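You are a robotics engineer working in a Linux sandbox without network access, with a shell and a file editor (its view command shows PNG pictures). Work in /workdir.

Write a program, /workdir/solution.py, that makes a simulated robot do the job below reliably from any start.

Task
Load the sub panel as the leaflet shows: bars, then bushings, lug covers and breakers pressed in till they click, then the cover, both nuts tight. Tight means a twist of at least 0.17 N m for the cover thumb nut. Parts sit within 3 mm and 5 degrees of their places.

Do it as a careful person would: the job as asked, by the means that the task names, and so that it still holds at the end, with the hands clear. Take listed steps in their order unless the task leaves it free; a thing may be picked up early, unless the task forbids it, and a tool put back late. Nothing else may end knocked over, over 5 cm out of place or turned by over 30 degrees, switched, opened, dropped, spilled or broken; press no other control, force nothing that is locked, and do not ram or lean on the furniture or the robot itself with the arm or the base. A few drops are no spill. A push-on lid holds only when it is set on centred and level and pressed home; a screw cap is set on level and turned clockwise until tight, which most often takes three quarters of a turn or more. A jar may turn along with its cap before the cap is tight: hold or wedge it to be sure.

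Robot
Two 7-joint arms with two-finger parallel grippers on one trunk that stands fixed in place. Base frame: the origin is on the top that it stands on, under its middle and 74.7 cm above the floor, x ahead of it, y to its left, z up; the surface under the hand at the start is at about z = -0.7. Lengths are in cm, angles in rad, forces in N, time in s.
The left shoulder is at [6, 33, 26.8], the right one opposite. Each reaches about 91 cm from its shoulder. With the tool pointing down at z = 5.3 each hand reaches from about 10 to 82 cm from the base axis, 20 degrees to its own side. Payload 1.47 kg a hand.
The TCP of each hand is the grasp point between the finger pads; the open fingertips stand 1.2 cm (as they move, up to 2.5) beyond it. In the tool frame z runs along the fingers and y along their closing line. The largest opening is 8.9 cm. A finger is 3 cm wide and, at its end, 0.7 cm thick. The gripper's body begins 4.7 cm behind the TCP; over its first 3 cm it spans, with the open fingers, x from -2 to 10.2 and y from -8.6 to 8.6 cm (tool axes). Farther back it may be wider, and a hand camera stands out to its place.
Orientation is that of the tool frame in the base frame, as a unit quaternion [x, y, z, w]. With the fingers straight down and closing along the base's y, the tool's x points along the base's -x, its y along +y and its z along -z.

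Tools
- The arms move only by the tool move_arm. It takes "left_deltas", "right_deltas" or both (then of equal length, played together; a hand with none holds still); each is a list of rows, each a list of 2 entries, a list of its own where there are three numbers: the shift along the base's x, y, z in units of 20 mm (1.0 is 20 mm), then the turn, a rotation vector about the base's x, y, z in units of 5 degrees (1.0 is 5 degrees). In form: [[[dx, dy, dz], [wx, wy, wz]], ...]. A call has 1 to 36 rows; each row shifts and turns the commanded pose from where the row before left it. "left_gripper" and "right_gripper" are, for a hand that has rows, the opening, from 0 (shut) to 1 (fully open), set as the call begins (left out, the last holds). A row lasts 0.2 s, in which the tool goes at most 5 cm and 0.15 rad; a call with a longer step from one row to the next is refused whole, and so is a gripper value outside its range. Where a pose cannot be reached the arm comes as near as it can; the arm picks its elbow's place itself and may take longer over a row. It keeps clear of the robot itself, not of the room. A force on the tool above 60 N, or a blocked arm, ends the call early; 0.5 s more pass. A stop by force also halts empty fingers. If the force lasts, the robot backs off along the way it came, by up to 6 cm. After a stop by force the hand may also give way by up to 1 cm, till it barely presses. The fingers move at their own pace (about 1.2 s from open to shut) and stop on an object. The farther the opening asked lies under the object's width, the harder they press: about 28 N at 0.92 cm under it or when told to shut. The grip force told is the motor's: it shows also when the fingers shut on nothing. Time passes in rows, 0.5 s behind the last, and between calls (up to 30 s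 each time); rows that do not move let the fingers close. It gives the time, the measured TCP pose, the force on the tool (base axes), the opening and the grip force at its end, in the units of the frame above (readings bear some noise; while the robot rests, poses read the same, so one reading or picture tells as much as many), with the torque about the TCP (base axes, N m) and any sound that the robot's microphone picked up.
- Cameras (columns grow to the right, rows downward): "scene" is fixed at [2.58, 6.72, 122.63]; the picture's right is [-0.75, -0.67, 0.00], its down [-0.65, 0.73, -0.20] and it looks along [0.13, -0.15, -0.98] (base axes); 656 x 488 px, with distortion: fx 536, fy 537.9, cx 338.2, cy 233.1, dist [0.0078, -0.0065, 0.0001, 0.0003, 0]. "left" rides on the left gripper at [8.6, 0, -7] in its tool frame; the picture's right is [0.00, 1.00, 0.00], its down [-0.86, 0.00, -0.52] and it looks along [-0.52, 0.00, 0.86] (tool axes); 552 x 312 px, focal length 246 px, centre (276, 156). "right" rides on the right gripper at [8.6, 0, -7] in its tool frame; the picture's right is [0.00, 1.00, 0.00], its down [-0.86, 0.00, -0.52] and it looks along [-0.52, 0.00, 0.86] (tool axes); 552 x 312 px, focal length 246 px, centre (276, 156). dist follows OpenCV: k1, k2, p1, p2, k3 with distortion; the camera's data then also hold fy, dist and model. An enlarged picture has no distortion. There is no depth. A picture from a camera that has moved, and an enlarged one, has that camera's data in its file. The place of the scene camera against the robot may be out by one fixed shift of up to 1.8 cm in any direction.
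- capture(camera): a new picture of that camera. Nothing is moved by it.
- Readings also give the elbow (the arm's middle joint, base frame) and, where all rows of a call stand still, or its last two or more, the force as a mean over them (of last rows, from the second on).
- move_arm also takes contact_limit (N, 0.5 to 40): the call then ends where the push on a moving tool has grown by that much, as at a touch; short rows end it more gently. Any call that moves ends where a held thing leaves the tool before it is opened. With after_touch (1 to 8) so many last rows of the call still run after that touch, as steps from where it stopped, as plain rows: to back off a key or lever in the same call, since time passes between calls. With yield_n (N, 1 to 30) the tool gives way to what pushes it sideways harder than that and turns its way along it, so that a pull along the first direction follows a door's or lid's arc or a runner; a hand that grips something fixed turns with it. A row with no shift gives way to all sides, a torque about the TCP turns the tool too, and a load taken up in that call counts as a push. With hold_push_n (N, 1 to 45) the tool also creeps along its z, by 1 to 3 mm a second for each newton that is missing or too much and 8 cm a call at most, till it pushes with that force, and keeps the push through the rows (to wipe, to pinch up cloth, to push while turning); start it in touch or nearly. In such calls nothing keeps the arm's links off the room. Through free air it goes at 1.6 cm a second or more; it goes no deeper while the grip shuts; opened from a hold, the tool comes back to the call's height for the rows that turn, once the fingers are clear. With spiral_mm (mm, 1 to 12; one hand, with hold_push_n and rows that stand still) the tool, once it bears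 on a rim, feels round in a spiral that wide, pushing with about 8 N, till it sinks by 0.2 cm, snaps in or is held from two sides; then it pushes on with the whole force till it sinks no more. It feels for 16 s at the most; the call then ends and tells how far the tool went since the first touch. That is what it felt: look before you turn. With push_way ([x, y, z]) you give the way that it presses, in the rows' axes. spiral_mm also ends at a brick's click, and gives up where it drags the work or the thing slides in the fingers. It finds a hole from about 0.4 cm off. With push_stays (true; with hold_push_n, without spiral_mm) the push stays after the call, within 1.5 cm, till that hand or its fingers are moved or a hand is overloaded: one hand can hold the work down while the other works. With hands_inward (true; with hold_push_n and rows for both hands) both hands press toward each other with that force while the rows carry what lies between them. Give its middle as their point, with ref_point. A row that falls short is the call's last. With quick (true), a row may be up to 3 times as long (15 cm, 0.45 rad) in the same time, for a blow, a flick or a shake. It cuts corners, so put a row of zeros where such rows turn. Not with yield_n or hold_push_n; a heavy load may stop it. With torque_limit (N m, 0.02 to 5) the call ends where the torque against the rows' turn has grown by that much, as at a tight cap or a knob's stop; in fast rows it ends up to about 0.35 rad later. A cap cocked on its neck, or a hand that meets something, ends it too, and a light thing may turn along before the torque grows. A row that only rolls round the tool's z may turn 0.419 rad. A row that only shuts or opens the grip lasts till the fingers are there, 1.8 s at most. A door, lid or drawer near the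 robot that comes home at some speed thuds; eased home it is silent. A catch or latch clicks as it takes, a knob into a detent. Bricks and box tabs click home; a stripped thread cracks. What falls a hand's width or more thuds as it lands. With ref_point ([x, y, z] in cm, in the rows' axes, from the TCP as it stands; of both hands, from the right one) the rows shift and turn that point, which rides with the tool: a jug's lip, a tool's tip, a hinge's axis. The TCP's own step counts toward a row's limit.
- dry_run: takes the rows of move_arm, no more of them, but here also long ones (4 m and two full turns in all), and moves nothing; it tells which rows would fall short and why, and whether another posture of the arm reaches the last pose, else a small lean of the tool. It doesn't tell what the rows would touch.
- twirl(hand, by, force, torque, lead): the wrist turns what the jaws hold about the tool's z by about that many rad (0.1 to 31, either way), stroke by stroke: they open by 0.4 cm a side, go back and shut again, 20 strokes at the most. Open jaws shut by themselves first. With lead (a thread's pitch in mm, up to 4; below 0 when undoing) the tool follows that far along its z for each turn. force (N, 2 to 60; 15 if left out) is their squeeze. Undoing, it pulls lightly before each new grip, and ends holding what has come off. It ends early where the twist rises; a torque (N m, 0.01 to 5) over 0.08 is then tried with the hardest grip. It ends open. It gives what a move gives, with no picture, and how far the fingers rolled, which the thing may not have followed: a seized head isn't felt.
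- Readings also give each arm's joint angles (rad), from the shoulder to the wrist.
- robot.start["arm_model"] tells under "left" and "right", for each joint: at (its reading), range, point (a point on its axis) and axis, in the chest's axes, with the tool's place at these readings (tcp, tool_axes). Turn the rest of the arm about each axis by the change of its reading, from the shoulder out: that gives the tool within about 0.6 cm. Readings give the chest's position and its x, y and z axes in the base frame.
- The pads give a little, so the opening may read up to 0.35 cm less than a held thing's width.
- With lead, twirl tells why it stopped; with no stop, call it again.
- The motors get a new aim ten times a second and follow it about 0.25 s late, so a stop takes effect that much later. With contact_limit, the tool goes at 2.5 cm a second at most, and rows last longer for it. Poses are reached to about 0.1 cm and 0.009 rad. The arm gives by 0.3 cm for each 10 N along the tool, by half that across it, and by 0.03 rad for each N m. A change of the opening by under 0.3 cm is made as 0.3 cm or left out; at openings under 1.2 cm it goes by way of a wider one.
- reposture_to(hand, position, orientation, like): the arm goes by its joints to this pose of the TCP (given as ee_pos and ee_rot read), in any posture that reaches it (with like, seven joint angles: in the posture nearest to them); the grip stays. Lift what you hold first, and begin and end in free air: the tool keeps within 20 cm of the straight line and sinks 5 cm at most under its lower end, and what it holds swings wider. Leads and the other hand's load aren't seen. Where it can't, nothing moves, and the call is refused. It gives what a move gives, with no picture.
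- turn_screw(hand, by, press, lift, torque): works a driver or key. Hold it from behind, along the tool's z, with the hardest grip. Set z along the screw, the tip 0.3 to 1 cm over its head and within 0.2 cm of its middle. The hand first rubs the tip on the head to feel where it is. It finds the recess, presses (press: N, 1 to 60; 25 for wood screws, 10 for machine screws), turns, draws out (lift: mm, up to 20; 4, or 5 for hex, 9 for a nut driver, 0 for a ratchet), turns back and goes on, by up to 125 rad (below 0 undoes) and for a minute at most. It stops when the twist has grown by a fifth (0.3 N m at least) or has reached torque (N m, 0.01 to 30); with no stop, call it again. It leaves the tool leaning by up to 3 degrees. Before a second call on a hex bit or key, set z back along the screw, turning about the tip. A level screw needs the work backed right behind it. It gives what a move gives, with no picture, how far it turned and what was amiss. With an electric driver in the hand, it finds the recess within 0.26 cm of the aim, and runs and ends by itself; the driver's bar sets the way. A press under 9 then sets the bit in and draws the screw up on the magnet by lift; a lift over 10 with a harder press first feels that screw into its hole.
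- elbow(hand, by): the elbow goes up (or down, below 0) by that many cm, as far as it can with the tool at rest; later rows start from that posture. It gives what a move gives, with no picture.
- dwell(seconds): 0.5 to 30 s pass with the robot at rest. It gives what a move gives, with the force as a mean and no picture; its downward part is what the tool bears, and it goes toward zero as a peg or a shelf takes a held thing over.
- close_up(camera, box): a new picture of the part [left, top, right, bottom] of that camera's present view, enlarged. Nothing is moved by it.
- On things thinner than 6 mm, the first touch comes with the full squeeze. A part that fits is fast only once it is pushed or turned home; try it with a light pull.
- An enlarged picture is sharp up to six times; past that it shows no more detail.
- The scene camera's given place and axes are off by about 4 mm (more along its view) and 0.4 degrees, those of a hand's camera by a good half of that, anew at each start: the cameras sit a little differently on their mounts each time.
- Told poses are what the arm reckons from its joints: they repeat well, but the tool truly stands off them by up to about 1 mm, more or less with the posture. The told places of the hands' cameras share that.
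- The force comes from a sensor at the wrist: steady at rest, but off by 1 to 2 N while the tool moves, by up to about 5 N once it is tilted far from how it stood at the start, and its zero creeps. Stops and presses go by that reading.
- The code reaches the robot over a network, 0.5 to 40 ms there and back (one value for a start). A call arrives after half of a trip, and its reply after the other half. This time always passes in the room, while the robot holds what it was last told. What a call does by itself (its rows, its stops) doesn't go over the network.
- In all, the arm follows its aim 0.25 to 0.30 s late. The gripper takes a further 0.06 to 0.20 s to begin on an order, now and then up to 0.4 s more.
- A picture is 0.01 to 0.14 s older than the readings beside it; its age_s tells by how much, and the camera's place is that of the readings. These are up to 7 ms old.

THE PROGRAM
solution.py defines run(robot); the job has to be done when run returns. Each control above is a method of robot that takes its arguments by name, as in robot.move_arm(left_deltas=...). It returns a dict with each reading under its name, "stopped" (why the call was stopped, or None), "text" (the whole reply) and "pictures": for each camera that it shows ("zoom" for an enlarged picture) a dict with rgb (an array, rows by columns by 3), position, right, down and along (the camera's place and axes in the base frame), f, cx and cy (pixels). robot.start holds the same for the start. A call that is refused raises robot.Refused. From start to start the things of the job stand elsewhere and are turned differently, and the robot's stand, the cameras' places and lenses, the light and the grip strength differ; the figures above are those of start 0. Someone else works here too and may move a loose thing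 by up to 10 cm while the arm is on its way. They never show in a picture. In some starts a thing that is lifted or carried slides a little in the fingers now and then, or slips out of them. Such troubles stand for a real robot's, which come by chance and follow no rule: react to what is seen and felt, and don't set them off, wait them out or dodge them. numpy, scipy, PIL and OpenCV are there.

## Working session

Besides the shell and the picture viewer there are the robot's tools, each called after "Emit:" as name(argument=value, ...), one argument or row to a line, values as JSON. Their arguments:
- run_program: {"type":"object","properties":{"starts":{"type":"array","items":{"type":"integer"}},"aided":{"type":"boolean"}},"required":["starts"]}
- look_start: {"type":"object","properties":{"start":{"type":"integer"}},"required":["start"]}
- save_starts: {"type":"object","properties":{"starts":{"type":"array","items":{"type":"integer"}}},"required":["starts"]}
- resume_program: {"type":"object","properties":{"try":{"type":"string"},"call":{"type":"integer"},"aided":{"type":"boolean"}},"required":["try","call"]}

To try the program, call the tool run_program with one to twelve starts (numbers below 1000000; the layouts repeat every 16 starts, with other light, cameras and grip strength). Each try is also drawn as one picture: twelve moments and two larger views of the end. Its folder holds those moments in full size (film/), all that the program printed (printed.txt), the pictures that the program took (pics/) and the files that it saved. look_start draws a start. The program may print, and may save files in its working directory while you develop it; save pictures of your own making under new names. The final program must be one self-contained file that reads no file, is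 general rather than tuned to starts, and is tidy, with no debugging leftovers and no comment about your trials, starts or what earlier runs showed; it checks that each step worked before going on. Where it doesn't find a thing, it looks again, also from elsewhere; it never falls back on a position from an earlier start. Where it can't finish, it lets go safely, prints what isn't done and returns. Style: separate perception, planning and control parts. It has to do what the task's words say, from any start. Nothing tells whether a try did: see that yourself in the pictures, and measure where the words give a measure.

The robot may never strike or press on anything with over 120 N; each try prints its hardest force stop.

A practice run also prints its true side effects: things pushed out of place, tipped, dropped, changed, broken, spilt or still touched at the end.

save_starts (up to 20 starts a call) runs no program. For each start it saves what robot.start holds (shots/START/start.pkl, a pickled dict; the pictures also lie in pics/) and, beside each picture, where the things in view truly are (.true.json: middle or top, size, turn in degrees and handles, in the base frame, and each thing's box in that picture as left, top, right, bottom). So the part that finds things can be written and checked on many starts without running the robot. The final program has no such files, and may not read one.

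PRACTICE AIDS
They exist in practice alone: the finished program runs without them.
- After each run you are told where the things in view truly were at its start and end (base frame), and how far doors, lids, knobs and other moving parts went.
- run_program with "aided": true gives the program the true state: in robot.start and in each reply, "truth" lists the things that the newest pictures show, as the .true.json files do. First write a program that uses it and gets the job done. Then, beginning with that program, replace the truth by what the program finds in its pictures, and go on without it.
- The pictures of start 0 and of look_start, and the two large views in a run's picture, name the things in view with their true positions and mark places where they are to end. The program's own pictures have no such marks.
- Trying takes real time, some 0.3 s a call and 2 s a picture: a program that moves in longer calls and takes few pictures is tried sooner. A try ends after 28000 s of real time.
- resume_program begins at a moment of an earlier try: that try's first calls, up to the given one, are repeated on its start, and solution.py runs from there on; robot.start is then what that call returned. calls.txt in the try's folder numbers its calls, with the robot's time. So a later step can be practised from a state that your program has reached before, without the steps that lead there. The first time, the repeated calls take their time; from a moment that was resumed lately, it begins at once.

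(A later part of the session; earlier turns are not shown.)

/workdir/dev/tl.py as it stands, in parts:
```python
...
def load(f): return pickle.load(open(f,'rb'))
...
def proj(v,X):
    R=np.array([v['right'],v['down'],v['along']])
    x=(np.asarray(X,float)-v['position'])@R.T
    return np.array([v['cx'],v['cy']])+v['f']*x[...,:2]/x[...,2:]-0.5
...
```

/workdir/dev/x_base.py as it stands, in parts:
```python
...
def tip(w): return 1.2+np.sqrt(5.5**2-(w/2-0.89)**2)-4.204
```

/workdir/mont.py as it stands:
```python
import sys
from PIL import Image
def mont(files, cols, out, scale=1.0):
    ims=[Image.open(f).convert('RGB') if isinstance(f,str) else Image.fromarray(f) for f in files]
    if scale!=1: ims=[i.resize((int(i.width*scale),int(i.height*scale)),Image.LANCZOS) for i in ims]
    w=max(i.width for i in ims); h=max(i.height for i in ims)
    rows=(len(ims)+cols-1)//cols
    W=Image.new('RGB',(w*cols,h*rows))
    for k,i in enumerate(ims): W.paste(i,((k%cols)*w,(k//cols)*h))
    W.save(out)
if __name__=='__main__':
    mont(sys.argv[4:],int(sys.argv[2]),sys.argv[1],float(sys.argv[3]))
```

View /tmp/m1.png

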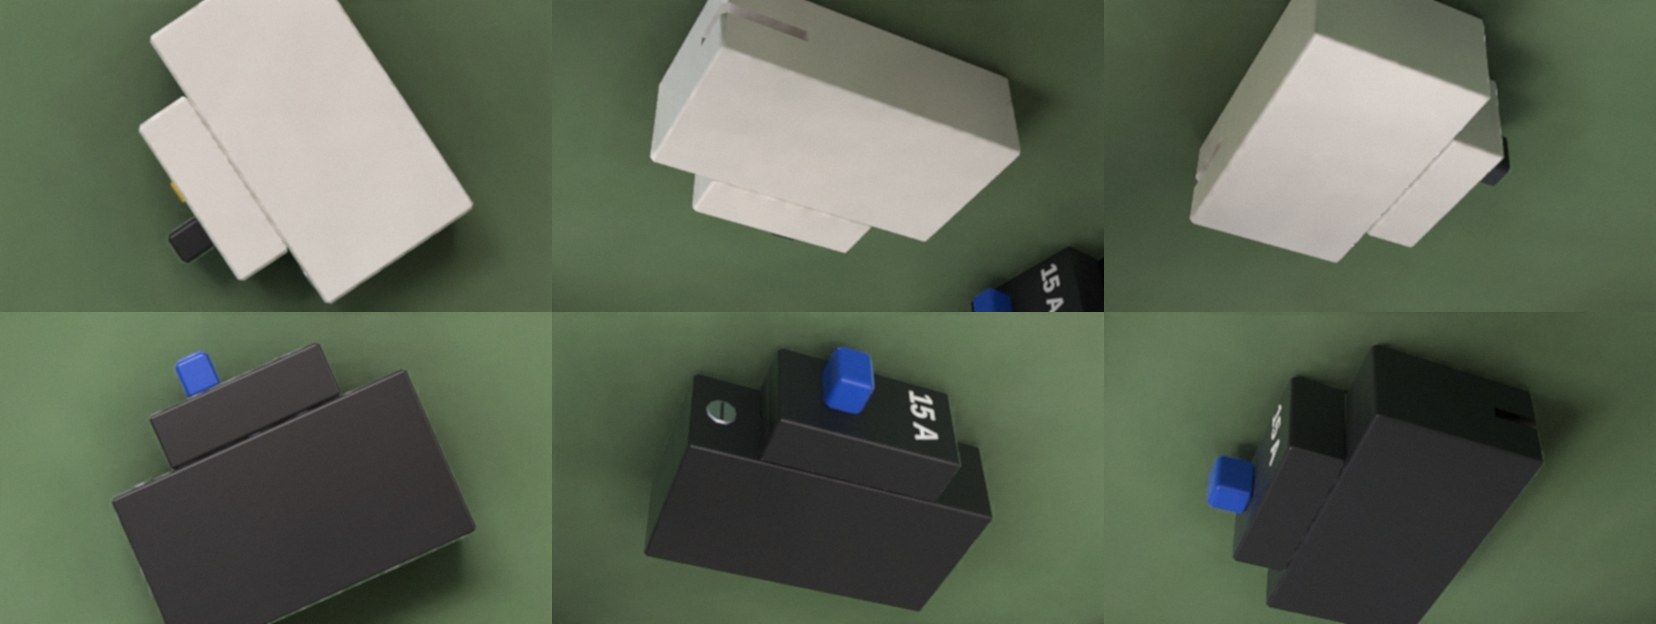

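View /tmp/m2.png

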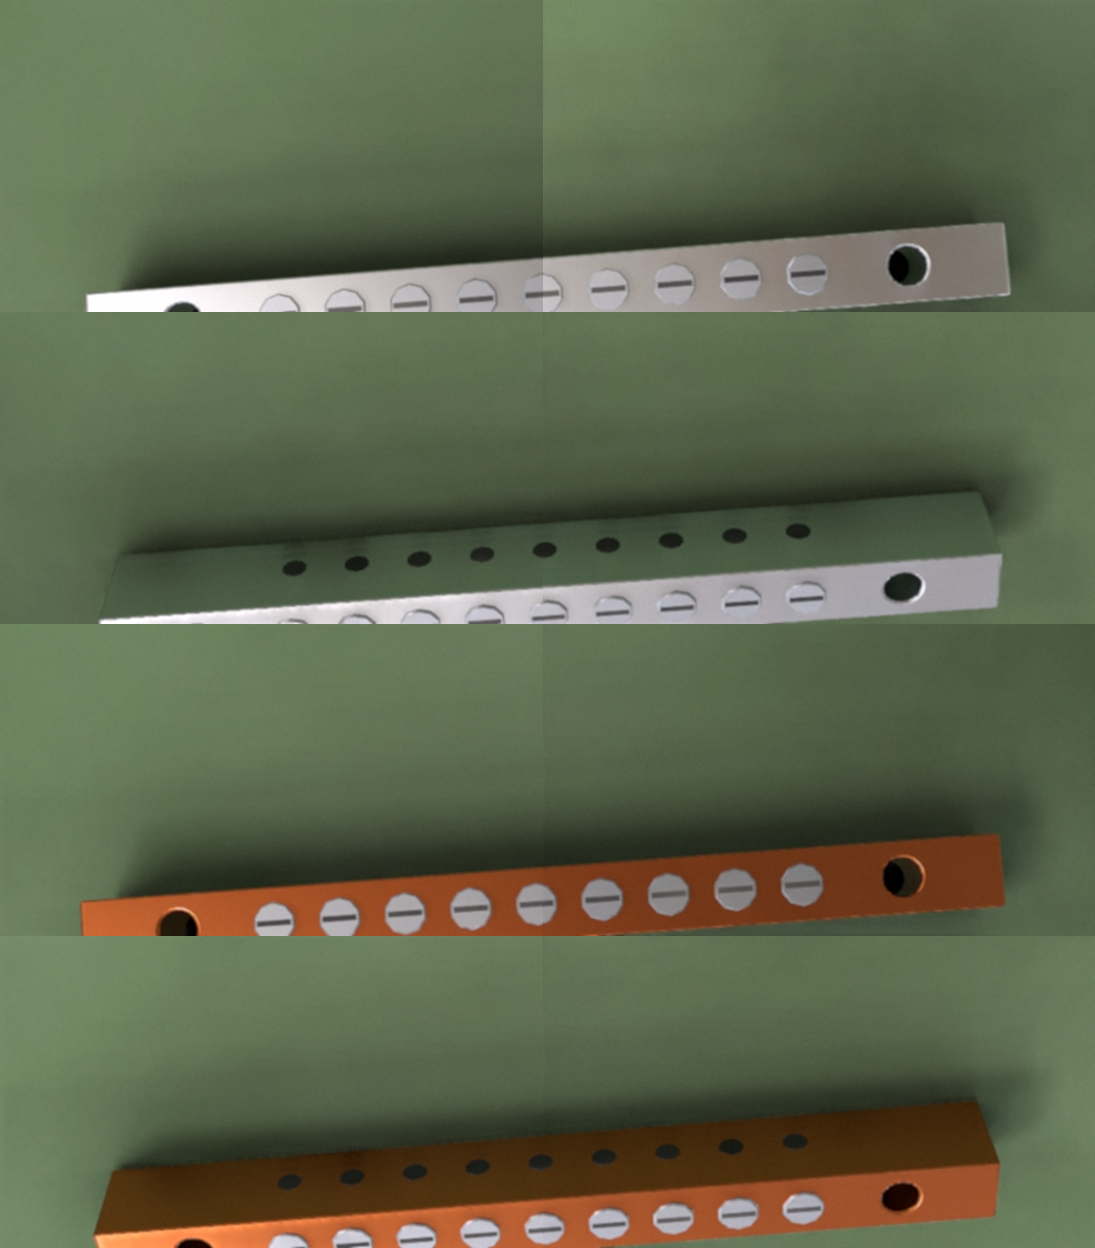

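View /tmp/m3.png

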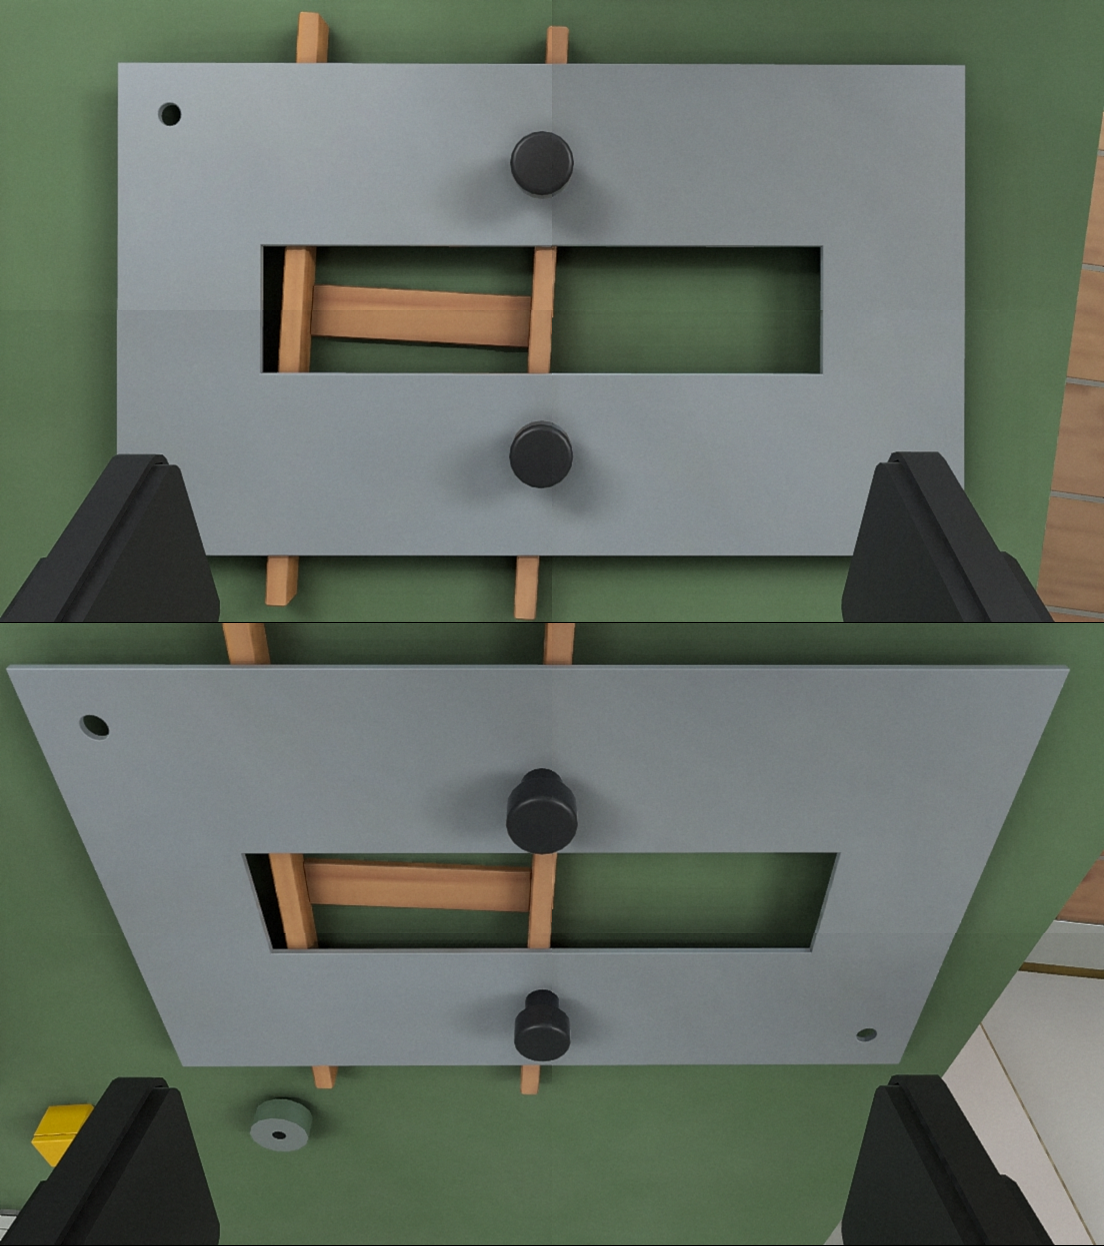

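```bash
cd /workdir
cd dev; cat > kin0.py <<'EOF'
from tl import *
import pickle
d=pickle.load(open('../shots/0/start.pkl','rb'))
np.set_printoptions(precision=3,suppress=True)
for s in (0,1,5,9):
  d=pickle.load(open(f'../shots/{s}/start.pkl','rb'))
  for h in ('left','right'):
    m=d['arm_model'][h]
    P=np.array(m['point']); A=np.array(m['axis']); t=np.array(m['tcp']); T=np.array(m['tool_axes']).T
    for i in range(7):
        R=Rot.from_rotvec(-m['at'][i]*A[i]/np.linalg.norm(A[i])).as_matrix()
        P[i+1:]=(P[i+1:]-P[i])@R.T+P[i]; A[i+1:]=A[i+1:]@R.T; t=R@(t-P[i])+P[i]; T=R@T
    print(h,P.round(2).tolist(),A.round(3).tolist(),t,T.round(3).tolist())
EOF
python3 kin0.py
```

```text
left [[6.0, 33.0, 0.0], [6.0, 33.0, 0.0], [6.0, 33.01, 29.31], [11.25, 33.0, 29.31], [3.5, 32.99, 63.55], [3.5, 32.99, 63.55], [-4.1, 32.99, 73.24]] [[0.0, 0.0, -1.0], [0.0, 1.0, 0.0], [0.0, 0.0, -1.0], [-0.0, 1.0, 0.0], [0.0, 0.0, -1.0], [0.0, 1.0, -0.0], [0.0, -0.0, -1.0]] [-4.096 32.992 88.225] [[-1.0, 0.0, -0.0], [-0.0, -1.0, 0.0], [-0.0, 0.0, 1.0]]
right [[6.0, -33.0, 0.0], [6.0, -33.0, 0.0], [6.0, -33.0, 29.3], [11.25, -33.0, 29.3], [3.49, -32.99, 63.54], [3.49, -32.99, 63.54], [-4.12, -32.99, 73.25]] [[0.0, 0.0, 1.0], [-0.0, 1.0, 0.0], [-0.0, 0.0, 1.0], [-0.0, 1.0, -0.0], [-0.0, 0.0, 1.0], [-0.0, 1.0, -0.0], [-0.0, 0.0, 1.0]] [ -4.116 -32.986  88.23 ] [[-1.0, 0.0, -0.0], [-0.0, -1.0, 0.0], [-0.0, 0.0, 1.0]]
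left [[6.0, 33.0, 0.0], [6.0, 33.0, 0.0], [6.01, 33.0, 29.3], [11.25, 33.0, 29.31], [3.5, 33.0, 63.56], [3.5, 33.0, 63.56], [-4.09, 33.0, 73.26]] [[0.0, 0.0, -1.0], [0.0, 1.0, 0.0], [-0.0, 0.0, -1.0], [0.0, 1.0, -0.0], [-0.0, -0.0, -1.0], [0.0, 1.0, -0.0], [0.0, -0.0, -1.0]] [-4.088 33.007 88.244] [[-1.0, -0.0, -0.0], [0.0, -1.0, 0.0], [-0.0, 0.0, 1.0]]
right [[6.0, -33.0, 0.0], [6.0, -33.0, 0.0], [6.0, -33.0, 29.3], [11.25, -33.0, 29.31], [3.5, -33.0, 63.57], [3.5, -33.0, 63.57], [-4.09, -33.0, 73.27]] [[0.0, 0.0, 1.0], [-0.0, 1.0, 0.0], [0.0, 0.0, 1.0], [-0.0, 1.0, -0.0], [0.0, 0.0, 1.0], [-0.0, 1.0, -0.0], [0.0, -0.0, 1.0]] [ -4.087 -33.     88.25 ] [[-1.0, 0.0, 0.0], [-0.0, -1.0, -0.0], [0.0, -0.0, 1.0]]
left [[6.0, 33.0, 0.0], [6.0, 33.0, 0.0], [6.01, 33.0, 29.3], [11.25, 33.0, 29.31], [3.51, 33.0, 63.56], [3.51, 33.0, 63.56], [-4.09, 33.0, 73.27]] [[0.0, 0.0, -1.0], [-0.0, 1.0, 0.0], [-0.0, 0.0, -1.0], [-0.0, 1.0, 0.0], [-0.0, 0.0, -1.0], [-0.0, 1.0, 0.0], [-0.0, 0.0, -1.0]] [-4.085 32.997 88.246] [[-1.0, 0.0, 0.0], [-0.0, -1.0, -0.0], [0.0, -0.0, 1.0]]
right [[6.0, -33.0, 0.0], [6.0, -33.0, 0.0], [6.0, -33.0, 29.3], [11.25, -33.0, 29.3], [3.5, -33.0, 63.56], [3.5, -33.0, 63.56], [-4.1, -33.0, 73.25]] [[0.0, 0.0, 1.0], [-0.0, 1.0, 0.0], [-0.0, -0.0, 1.0], [0.0, 1.0, -0.0], [0.0, 0.0, 1.0], [0.0, 1.0, -0.0], [-0.0, 0.0, 1.0]] [ -4.095 -32.994  88.23 ] [[-1.0, 0.0, -0.0], [-0.0, -1.0, 0.0], [-0.0, 0.0, 1.0]]
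left [[6.0, 33.0, 0.0], [6.0, 33.0, 0.0], [6.0, 33.0, 29.3], [11.25, 33.0, 29.3], [3.5, 33.01, 63.55], [3.5, 33.01, 63.55], [-4.1, 33.01, 73.25]] [[0.0, 0.0, -1.0], [0.0, 1.0, 0.0], [0.0, -0.0, -1.0], [0.0, 1.0, -0.0], [0.0, -0.0, -1.0], [0.0, 1.0, -0.0], [0.0, -0.0, -1.0]] [-4.103 33.018 88.232] [[-1.0, -0.0, -0.0], [0.0, -1.0, 0.0], [-0.0, 0.0, 1.0]]
right [[6.0, -33.0, 0.0], [6.0, -33.0, 0.0], [6.0, -33.0, 29.3], [11.25, -32.99, 29.31], [3.5, -33.0, 63.56], [3.5, -33.0, 63.56], [-4.1, -33.0, 73.26]] [[0.0, 0.0, 1.0], [0.0, 1.0, 0.0], [-0.0, -0.0, 1.0], [0.0, 1.0, 0.0], [-0.0, -0.0, 1.0], [0.0, 1.0, 0.0], [-0.0, 0.0, 1.0]] [ -4.111 -32.989  88.237] [[-1.0, -0.0, -0.0], [0.0, -1.0, 0.0], [-0.0, 0.0, 1.0]]
```

```bash
cd /workdir/dev; cat > kin1.py <<'EOF'
from tl import *
PT=np.array([[0,0,0],[0,0,0],[0,0,29.3],[5.25,0,29.3],[-2.5,0,63.55],[-2.5,0,63.55],[-10.1,0,73.25]])
def frames(q,side):
    R=np.eye(3); t=np.array([6,33*side,26.8]); out=[(R,t)]
    for i in range(7):
        a=np.array([0,0,-side]) if i%2==0 else np.array([0,1,0])
        Q=Rot.from_rotvec(a*q[i]).as_matrix()
        t=t+R@(PT[i]-Q@PT[i]); R=R@Q; out.append((R,t))
    return out
CAPS=[(0,(0,0,-22),(0,0,-11),5.2),
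(1,(0,0,-11),(0,0,0),5.2),(1,(0,-2,0),(0,5,0),5.6),
(2,(0,7.5,0),(0,7.5,8),5.2),(2,(0,7.5,8),(0,0,15),5.0),(2,(0,0,13),(0,0,20),4.8),
(3,(0,0,20),(4,0,28),4.8),(3,(5.25,2,29.3),(5.25,-4,29.3),5.0),
(4,(5.25,-7,29.3),(-1,-6,36),4.6),(4,(-1,-6,36),(-2.5,0,42),4.4),(4,(-2.5,0,40),(-2.5,0,48),4.2),
(5,(-2.5,0,48),(-2.5,5,57),3.8),(5,(-2.5,5,57),(-2.5,5,63.55),4.0),
(6,(-2.5,3,63.55),(-2.5,-1.5,63.55),4.6),(6,(-2.5,0,63.55),(-10.1,0,63.55),4.4),(6,(-10.1,0,62),(-10.1,0,71),4.4)]
def draw(im,v,q,side,caps=CAPS,sc=1):
    F=frames(q,side)
    for k,a,b,r in caps:
        R,t=F[k]; m=np.zeros(im.shape[:2],np.uint8); ok=True
        for s in np.linspace(0,1,8):
            c=R@(np.array(a)*(1-s)+np.array(b)*s)+t
            z=(c-v['position'])@v['along']
            if z<10: ok=False;break
            uv=proj(v,c); cv2.circle(m,tuple(np.round(uv).astype(int)),int(r*v['f']/z),1,-1)
        if ok:
            cs,_=cv2.findContours(m,cv2.RETR_EXTERNAL,cv2.CHAIN_APPROX_NONE)
            cv2.drawContours(im,cs,-1,[(255,0,0),(0,160,0),(0,0,255),(255,0,255),(0,200,200),(255,120,0),(120,0,200)][k],1)
if __name__=='__main__':
    ims=[]
    for s in map(int,sys.argv[1:]):
        d=load(f'../shots/{s}/start.pkl'); v=d['pictures']['scene']; im=v['rgb'].copy()
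        for h,side in (('left',1),('right',-1)): draw(im,v,d[h+'_joint angles'],side)
        ims.append(im)
    mont(ims,3,'/tmp/m1.png')
EOF
python3 kin1.py 0 1 8 12 13 15
```

```text
(no output)
```

View /tmp/m1.png

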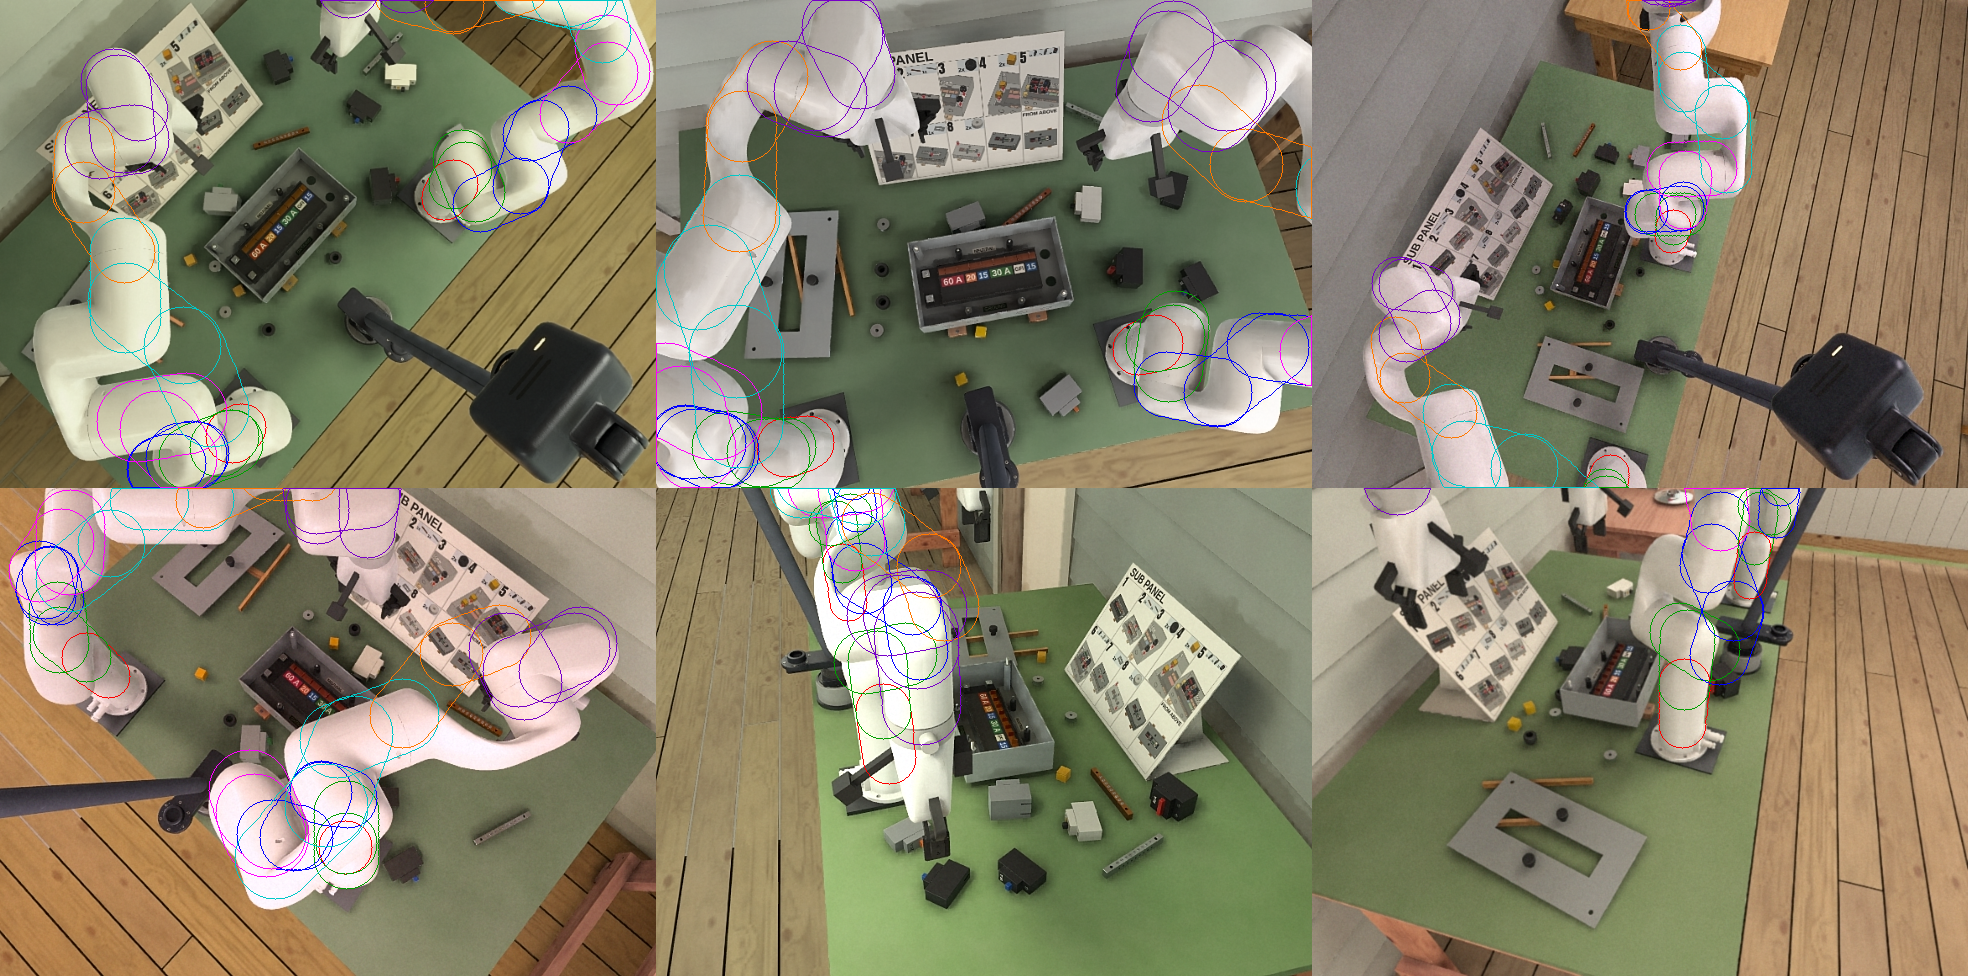

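```bash
cd /workdir/dev; python3 - <<'EOF'
s=open('kin1.py').read()
a=s.index('CAPS=['); b=s.index('def draw')
s=s[:a]+'''CAPS=[(0,(0,0,-22),(0,0,-11),5.2),
(1,(0,0,-11),(0,0,0),5.2),(1,(0,0,0),(0,6,0),5.4),
(2,(0,10,-0.5),(0,10,13),5.2),(2,(0,10,13),(0,0,15),5.2),(2,(0,0,14),(0,0,20),5.0),
(3,(0,0,20),(5,0,28.5),5.0),(3,(5.25,0,29.3),(5.25,-5,29.3),5.0),
(4,(5.25,-9.5,29.3),(-2,-9.5,41),4.8),(4,(-2,-9.5,41),(-2.5,0,42),4.8),(4,(-2.5,0,42),(-2.5,0,49),4.6),
(5,(-2.5,0,49),(-2.5,-7,58),3.8),(5,(-2.5,-7,58),(-2.5,-6.5,63.55),4.2),
(6,(-2.5,-4,63.55),(-2.5,0,63.55),4.8),(6,(-2.5,0,63.55),(-10.1,0,62),4.6),(6,(-10.1,0,60),(-10.1,0,71),4.5)]
'''+s[b:]
s=s.replace("c=R@(np.array(a)*(1-s)+np.array(b)*s)+t","c=R@((np.array(a)*(1-s)+np.array(b)*s)*[1,-side,1])+t")
open('kin1.py','w').write(s)
EOF
python3 kin1.py 0 4 6 7 12 13
```

```text
(no output)
```

View /tmp/m1.png

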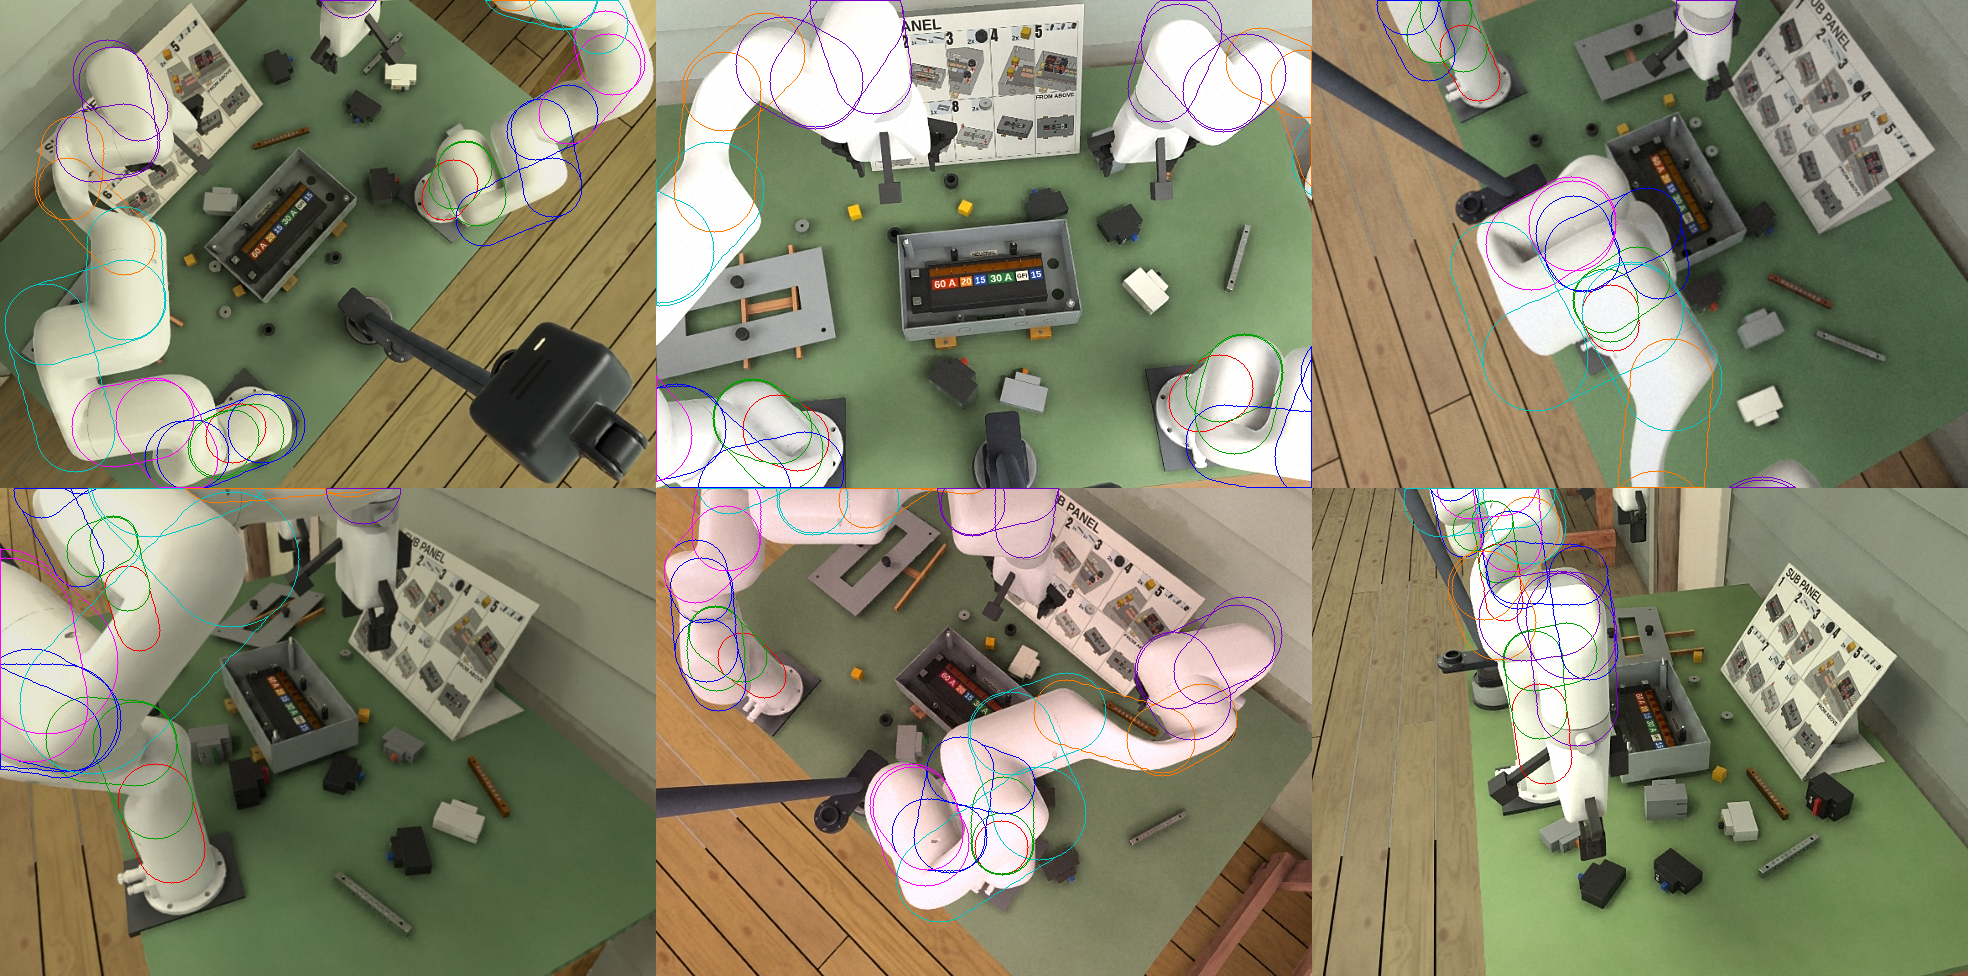

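```bash
cd /workdir/dev; cat > pole.py <<'EOF'
from tl import *
def S(s): return load(f'../shots/{s}/start.pkl')['pictures']['scene']
def tri(obs):
    A=np.zeros((3,3)); b=np.zeros(3)
    for s,(u,v) in obs.items():
        c=S(s); d=c['along']+c['right']*(u-c['cx'])/c['f']+c['down']*(v-c['cy'])/c['f']; d/=np.linalg.norm(d)
        M=np.eye(3)-np.outer(d,d); A+=M; b+=M@c['position']
    return np.linalg.solve(A,b).round(1)
print('disc',tri({3:(277,400),5:(192,392),6:(158,203),12:(173,325),13:(140,167),15:(470,143)}))
print('poleroot',tri({3:(324,372),5:(240,368),6:(198,190),12:(200,293),15:(448,133)}))
print('platefront',tri({3:(378,345),5:(283,329),4:(347,413),14:(392,337),9:(410,370)}))
def box(im,v,lo,hi):
    P=np.array([[x,y,z] for x in(lo[0],hi[0]) for y in(lo[1],hi[1]) for z in(lo[2],hi[2])]); uv=proj(v,P).round().astype(int)
    for i in range(8):
        for b in (1,2,4):
            if not i&b: cv2.line(im,tuple(uv[i]),tuple(uv[i|b]),(255,0,0),1)
ims=[]
for s in (3,5,0,11,13,15):
    v=S(s); im=v['rgb'].copy()
    box(im,v,(-5,-5,-0.7),(5,5,5)); box(im,v,(-9,-2.5,9),(6,2.5,11))
    for y in (33,-33): box(im,v,(-1.5,y-7.5,-0.7),(13.5,y+7.5,0))
    for z in range(10,100,5):
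        c=np.array([-2-(z-10)*0.25,0,z]); d=(c-v['position'])@v['along']
        if d>10: cv2.circle(im,tuple(proj(v,c).round().astype(int)),int(1.5*v['f']/d),(0,255,255),1)
    ims.append(im)
mont(ims,3,'/tmp/m1.png')
EOF
python3 pole.py
```

```text
disc [-7.9  0.  11.3]
poleroot [-0.6 -1.1 12.2]
platefront [ 7.3 -0.2 10.6]
```

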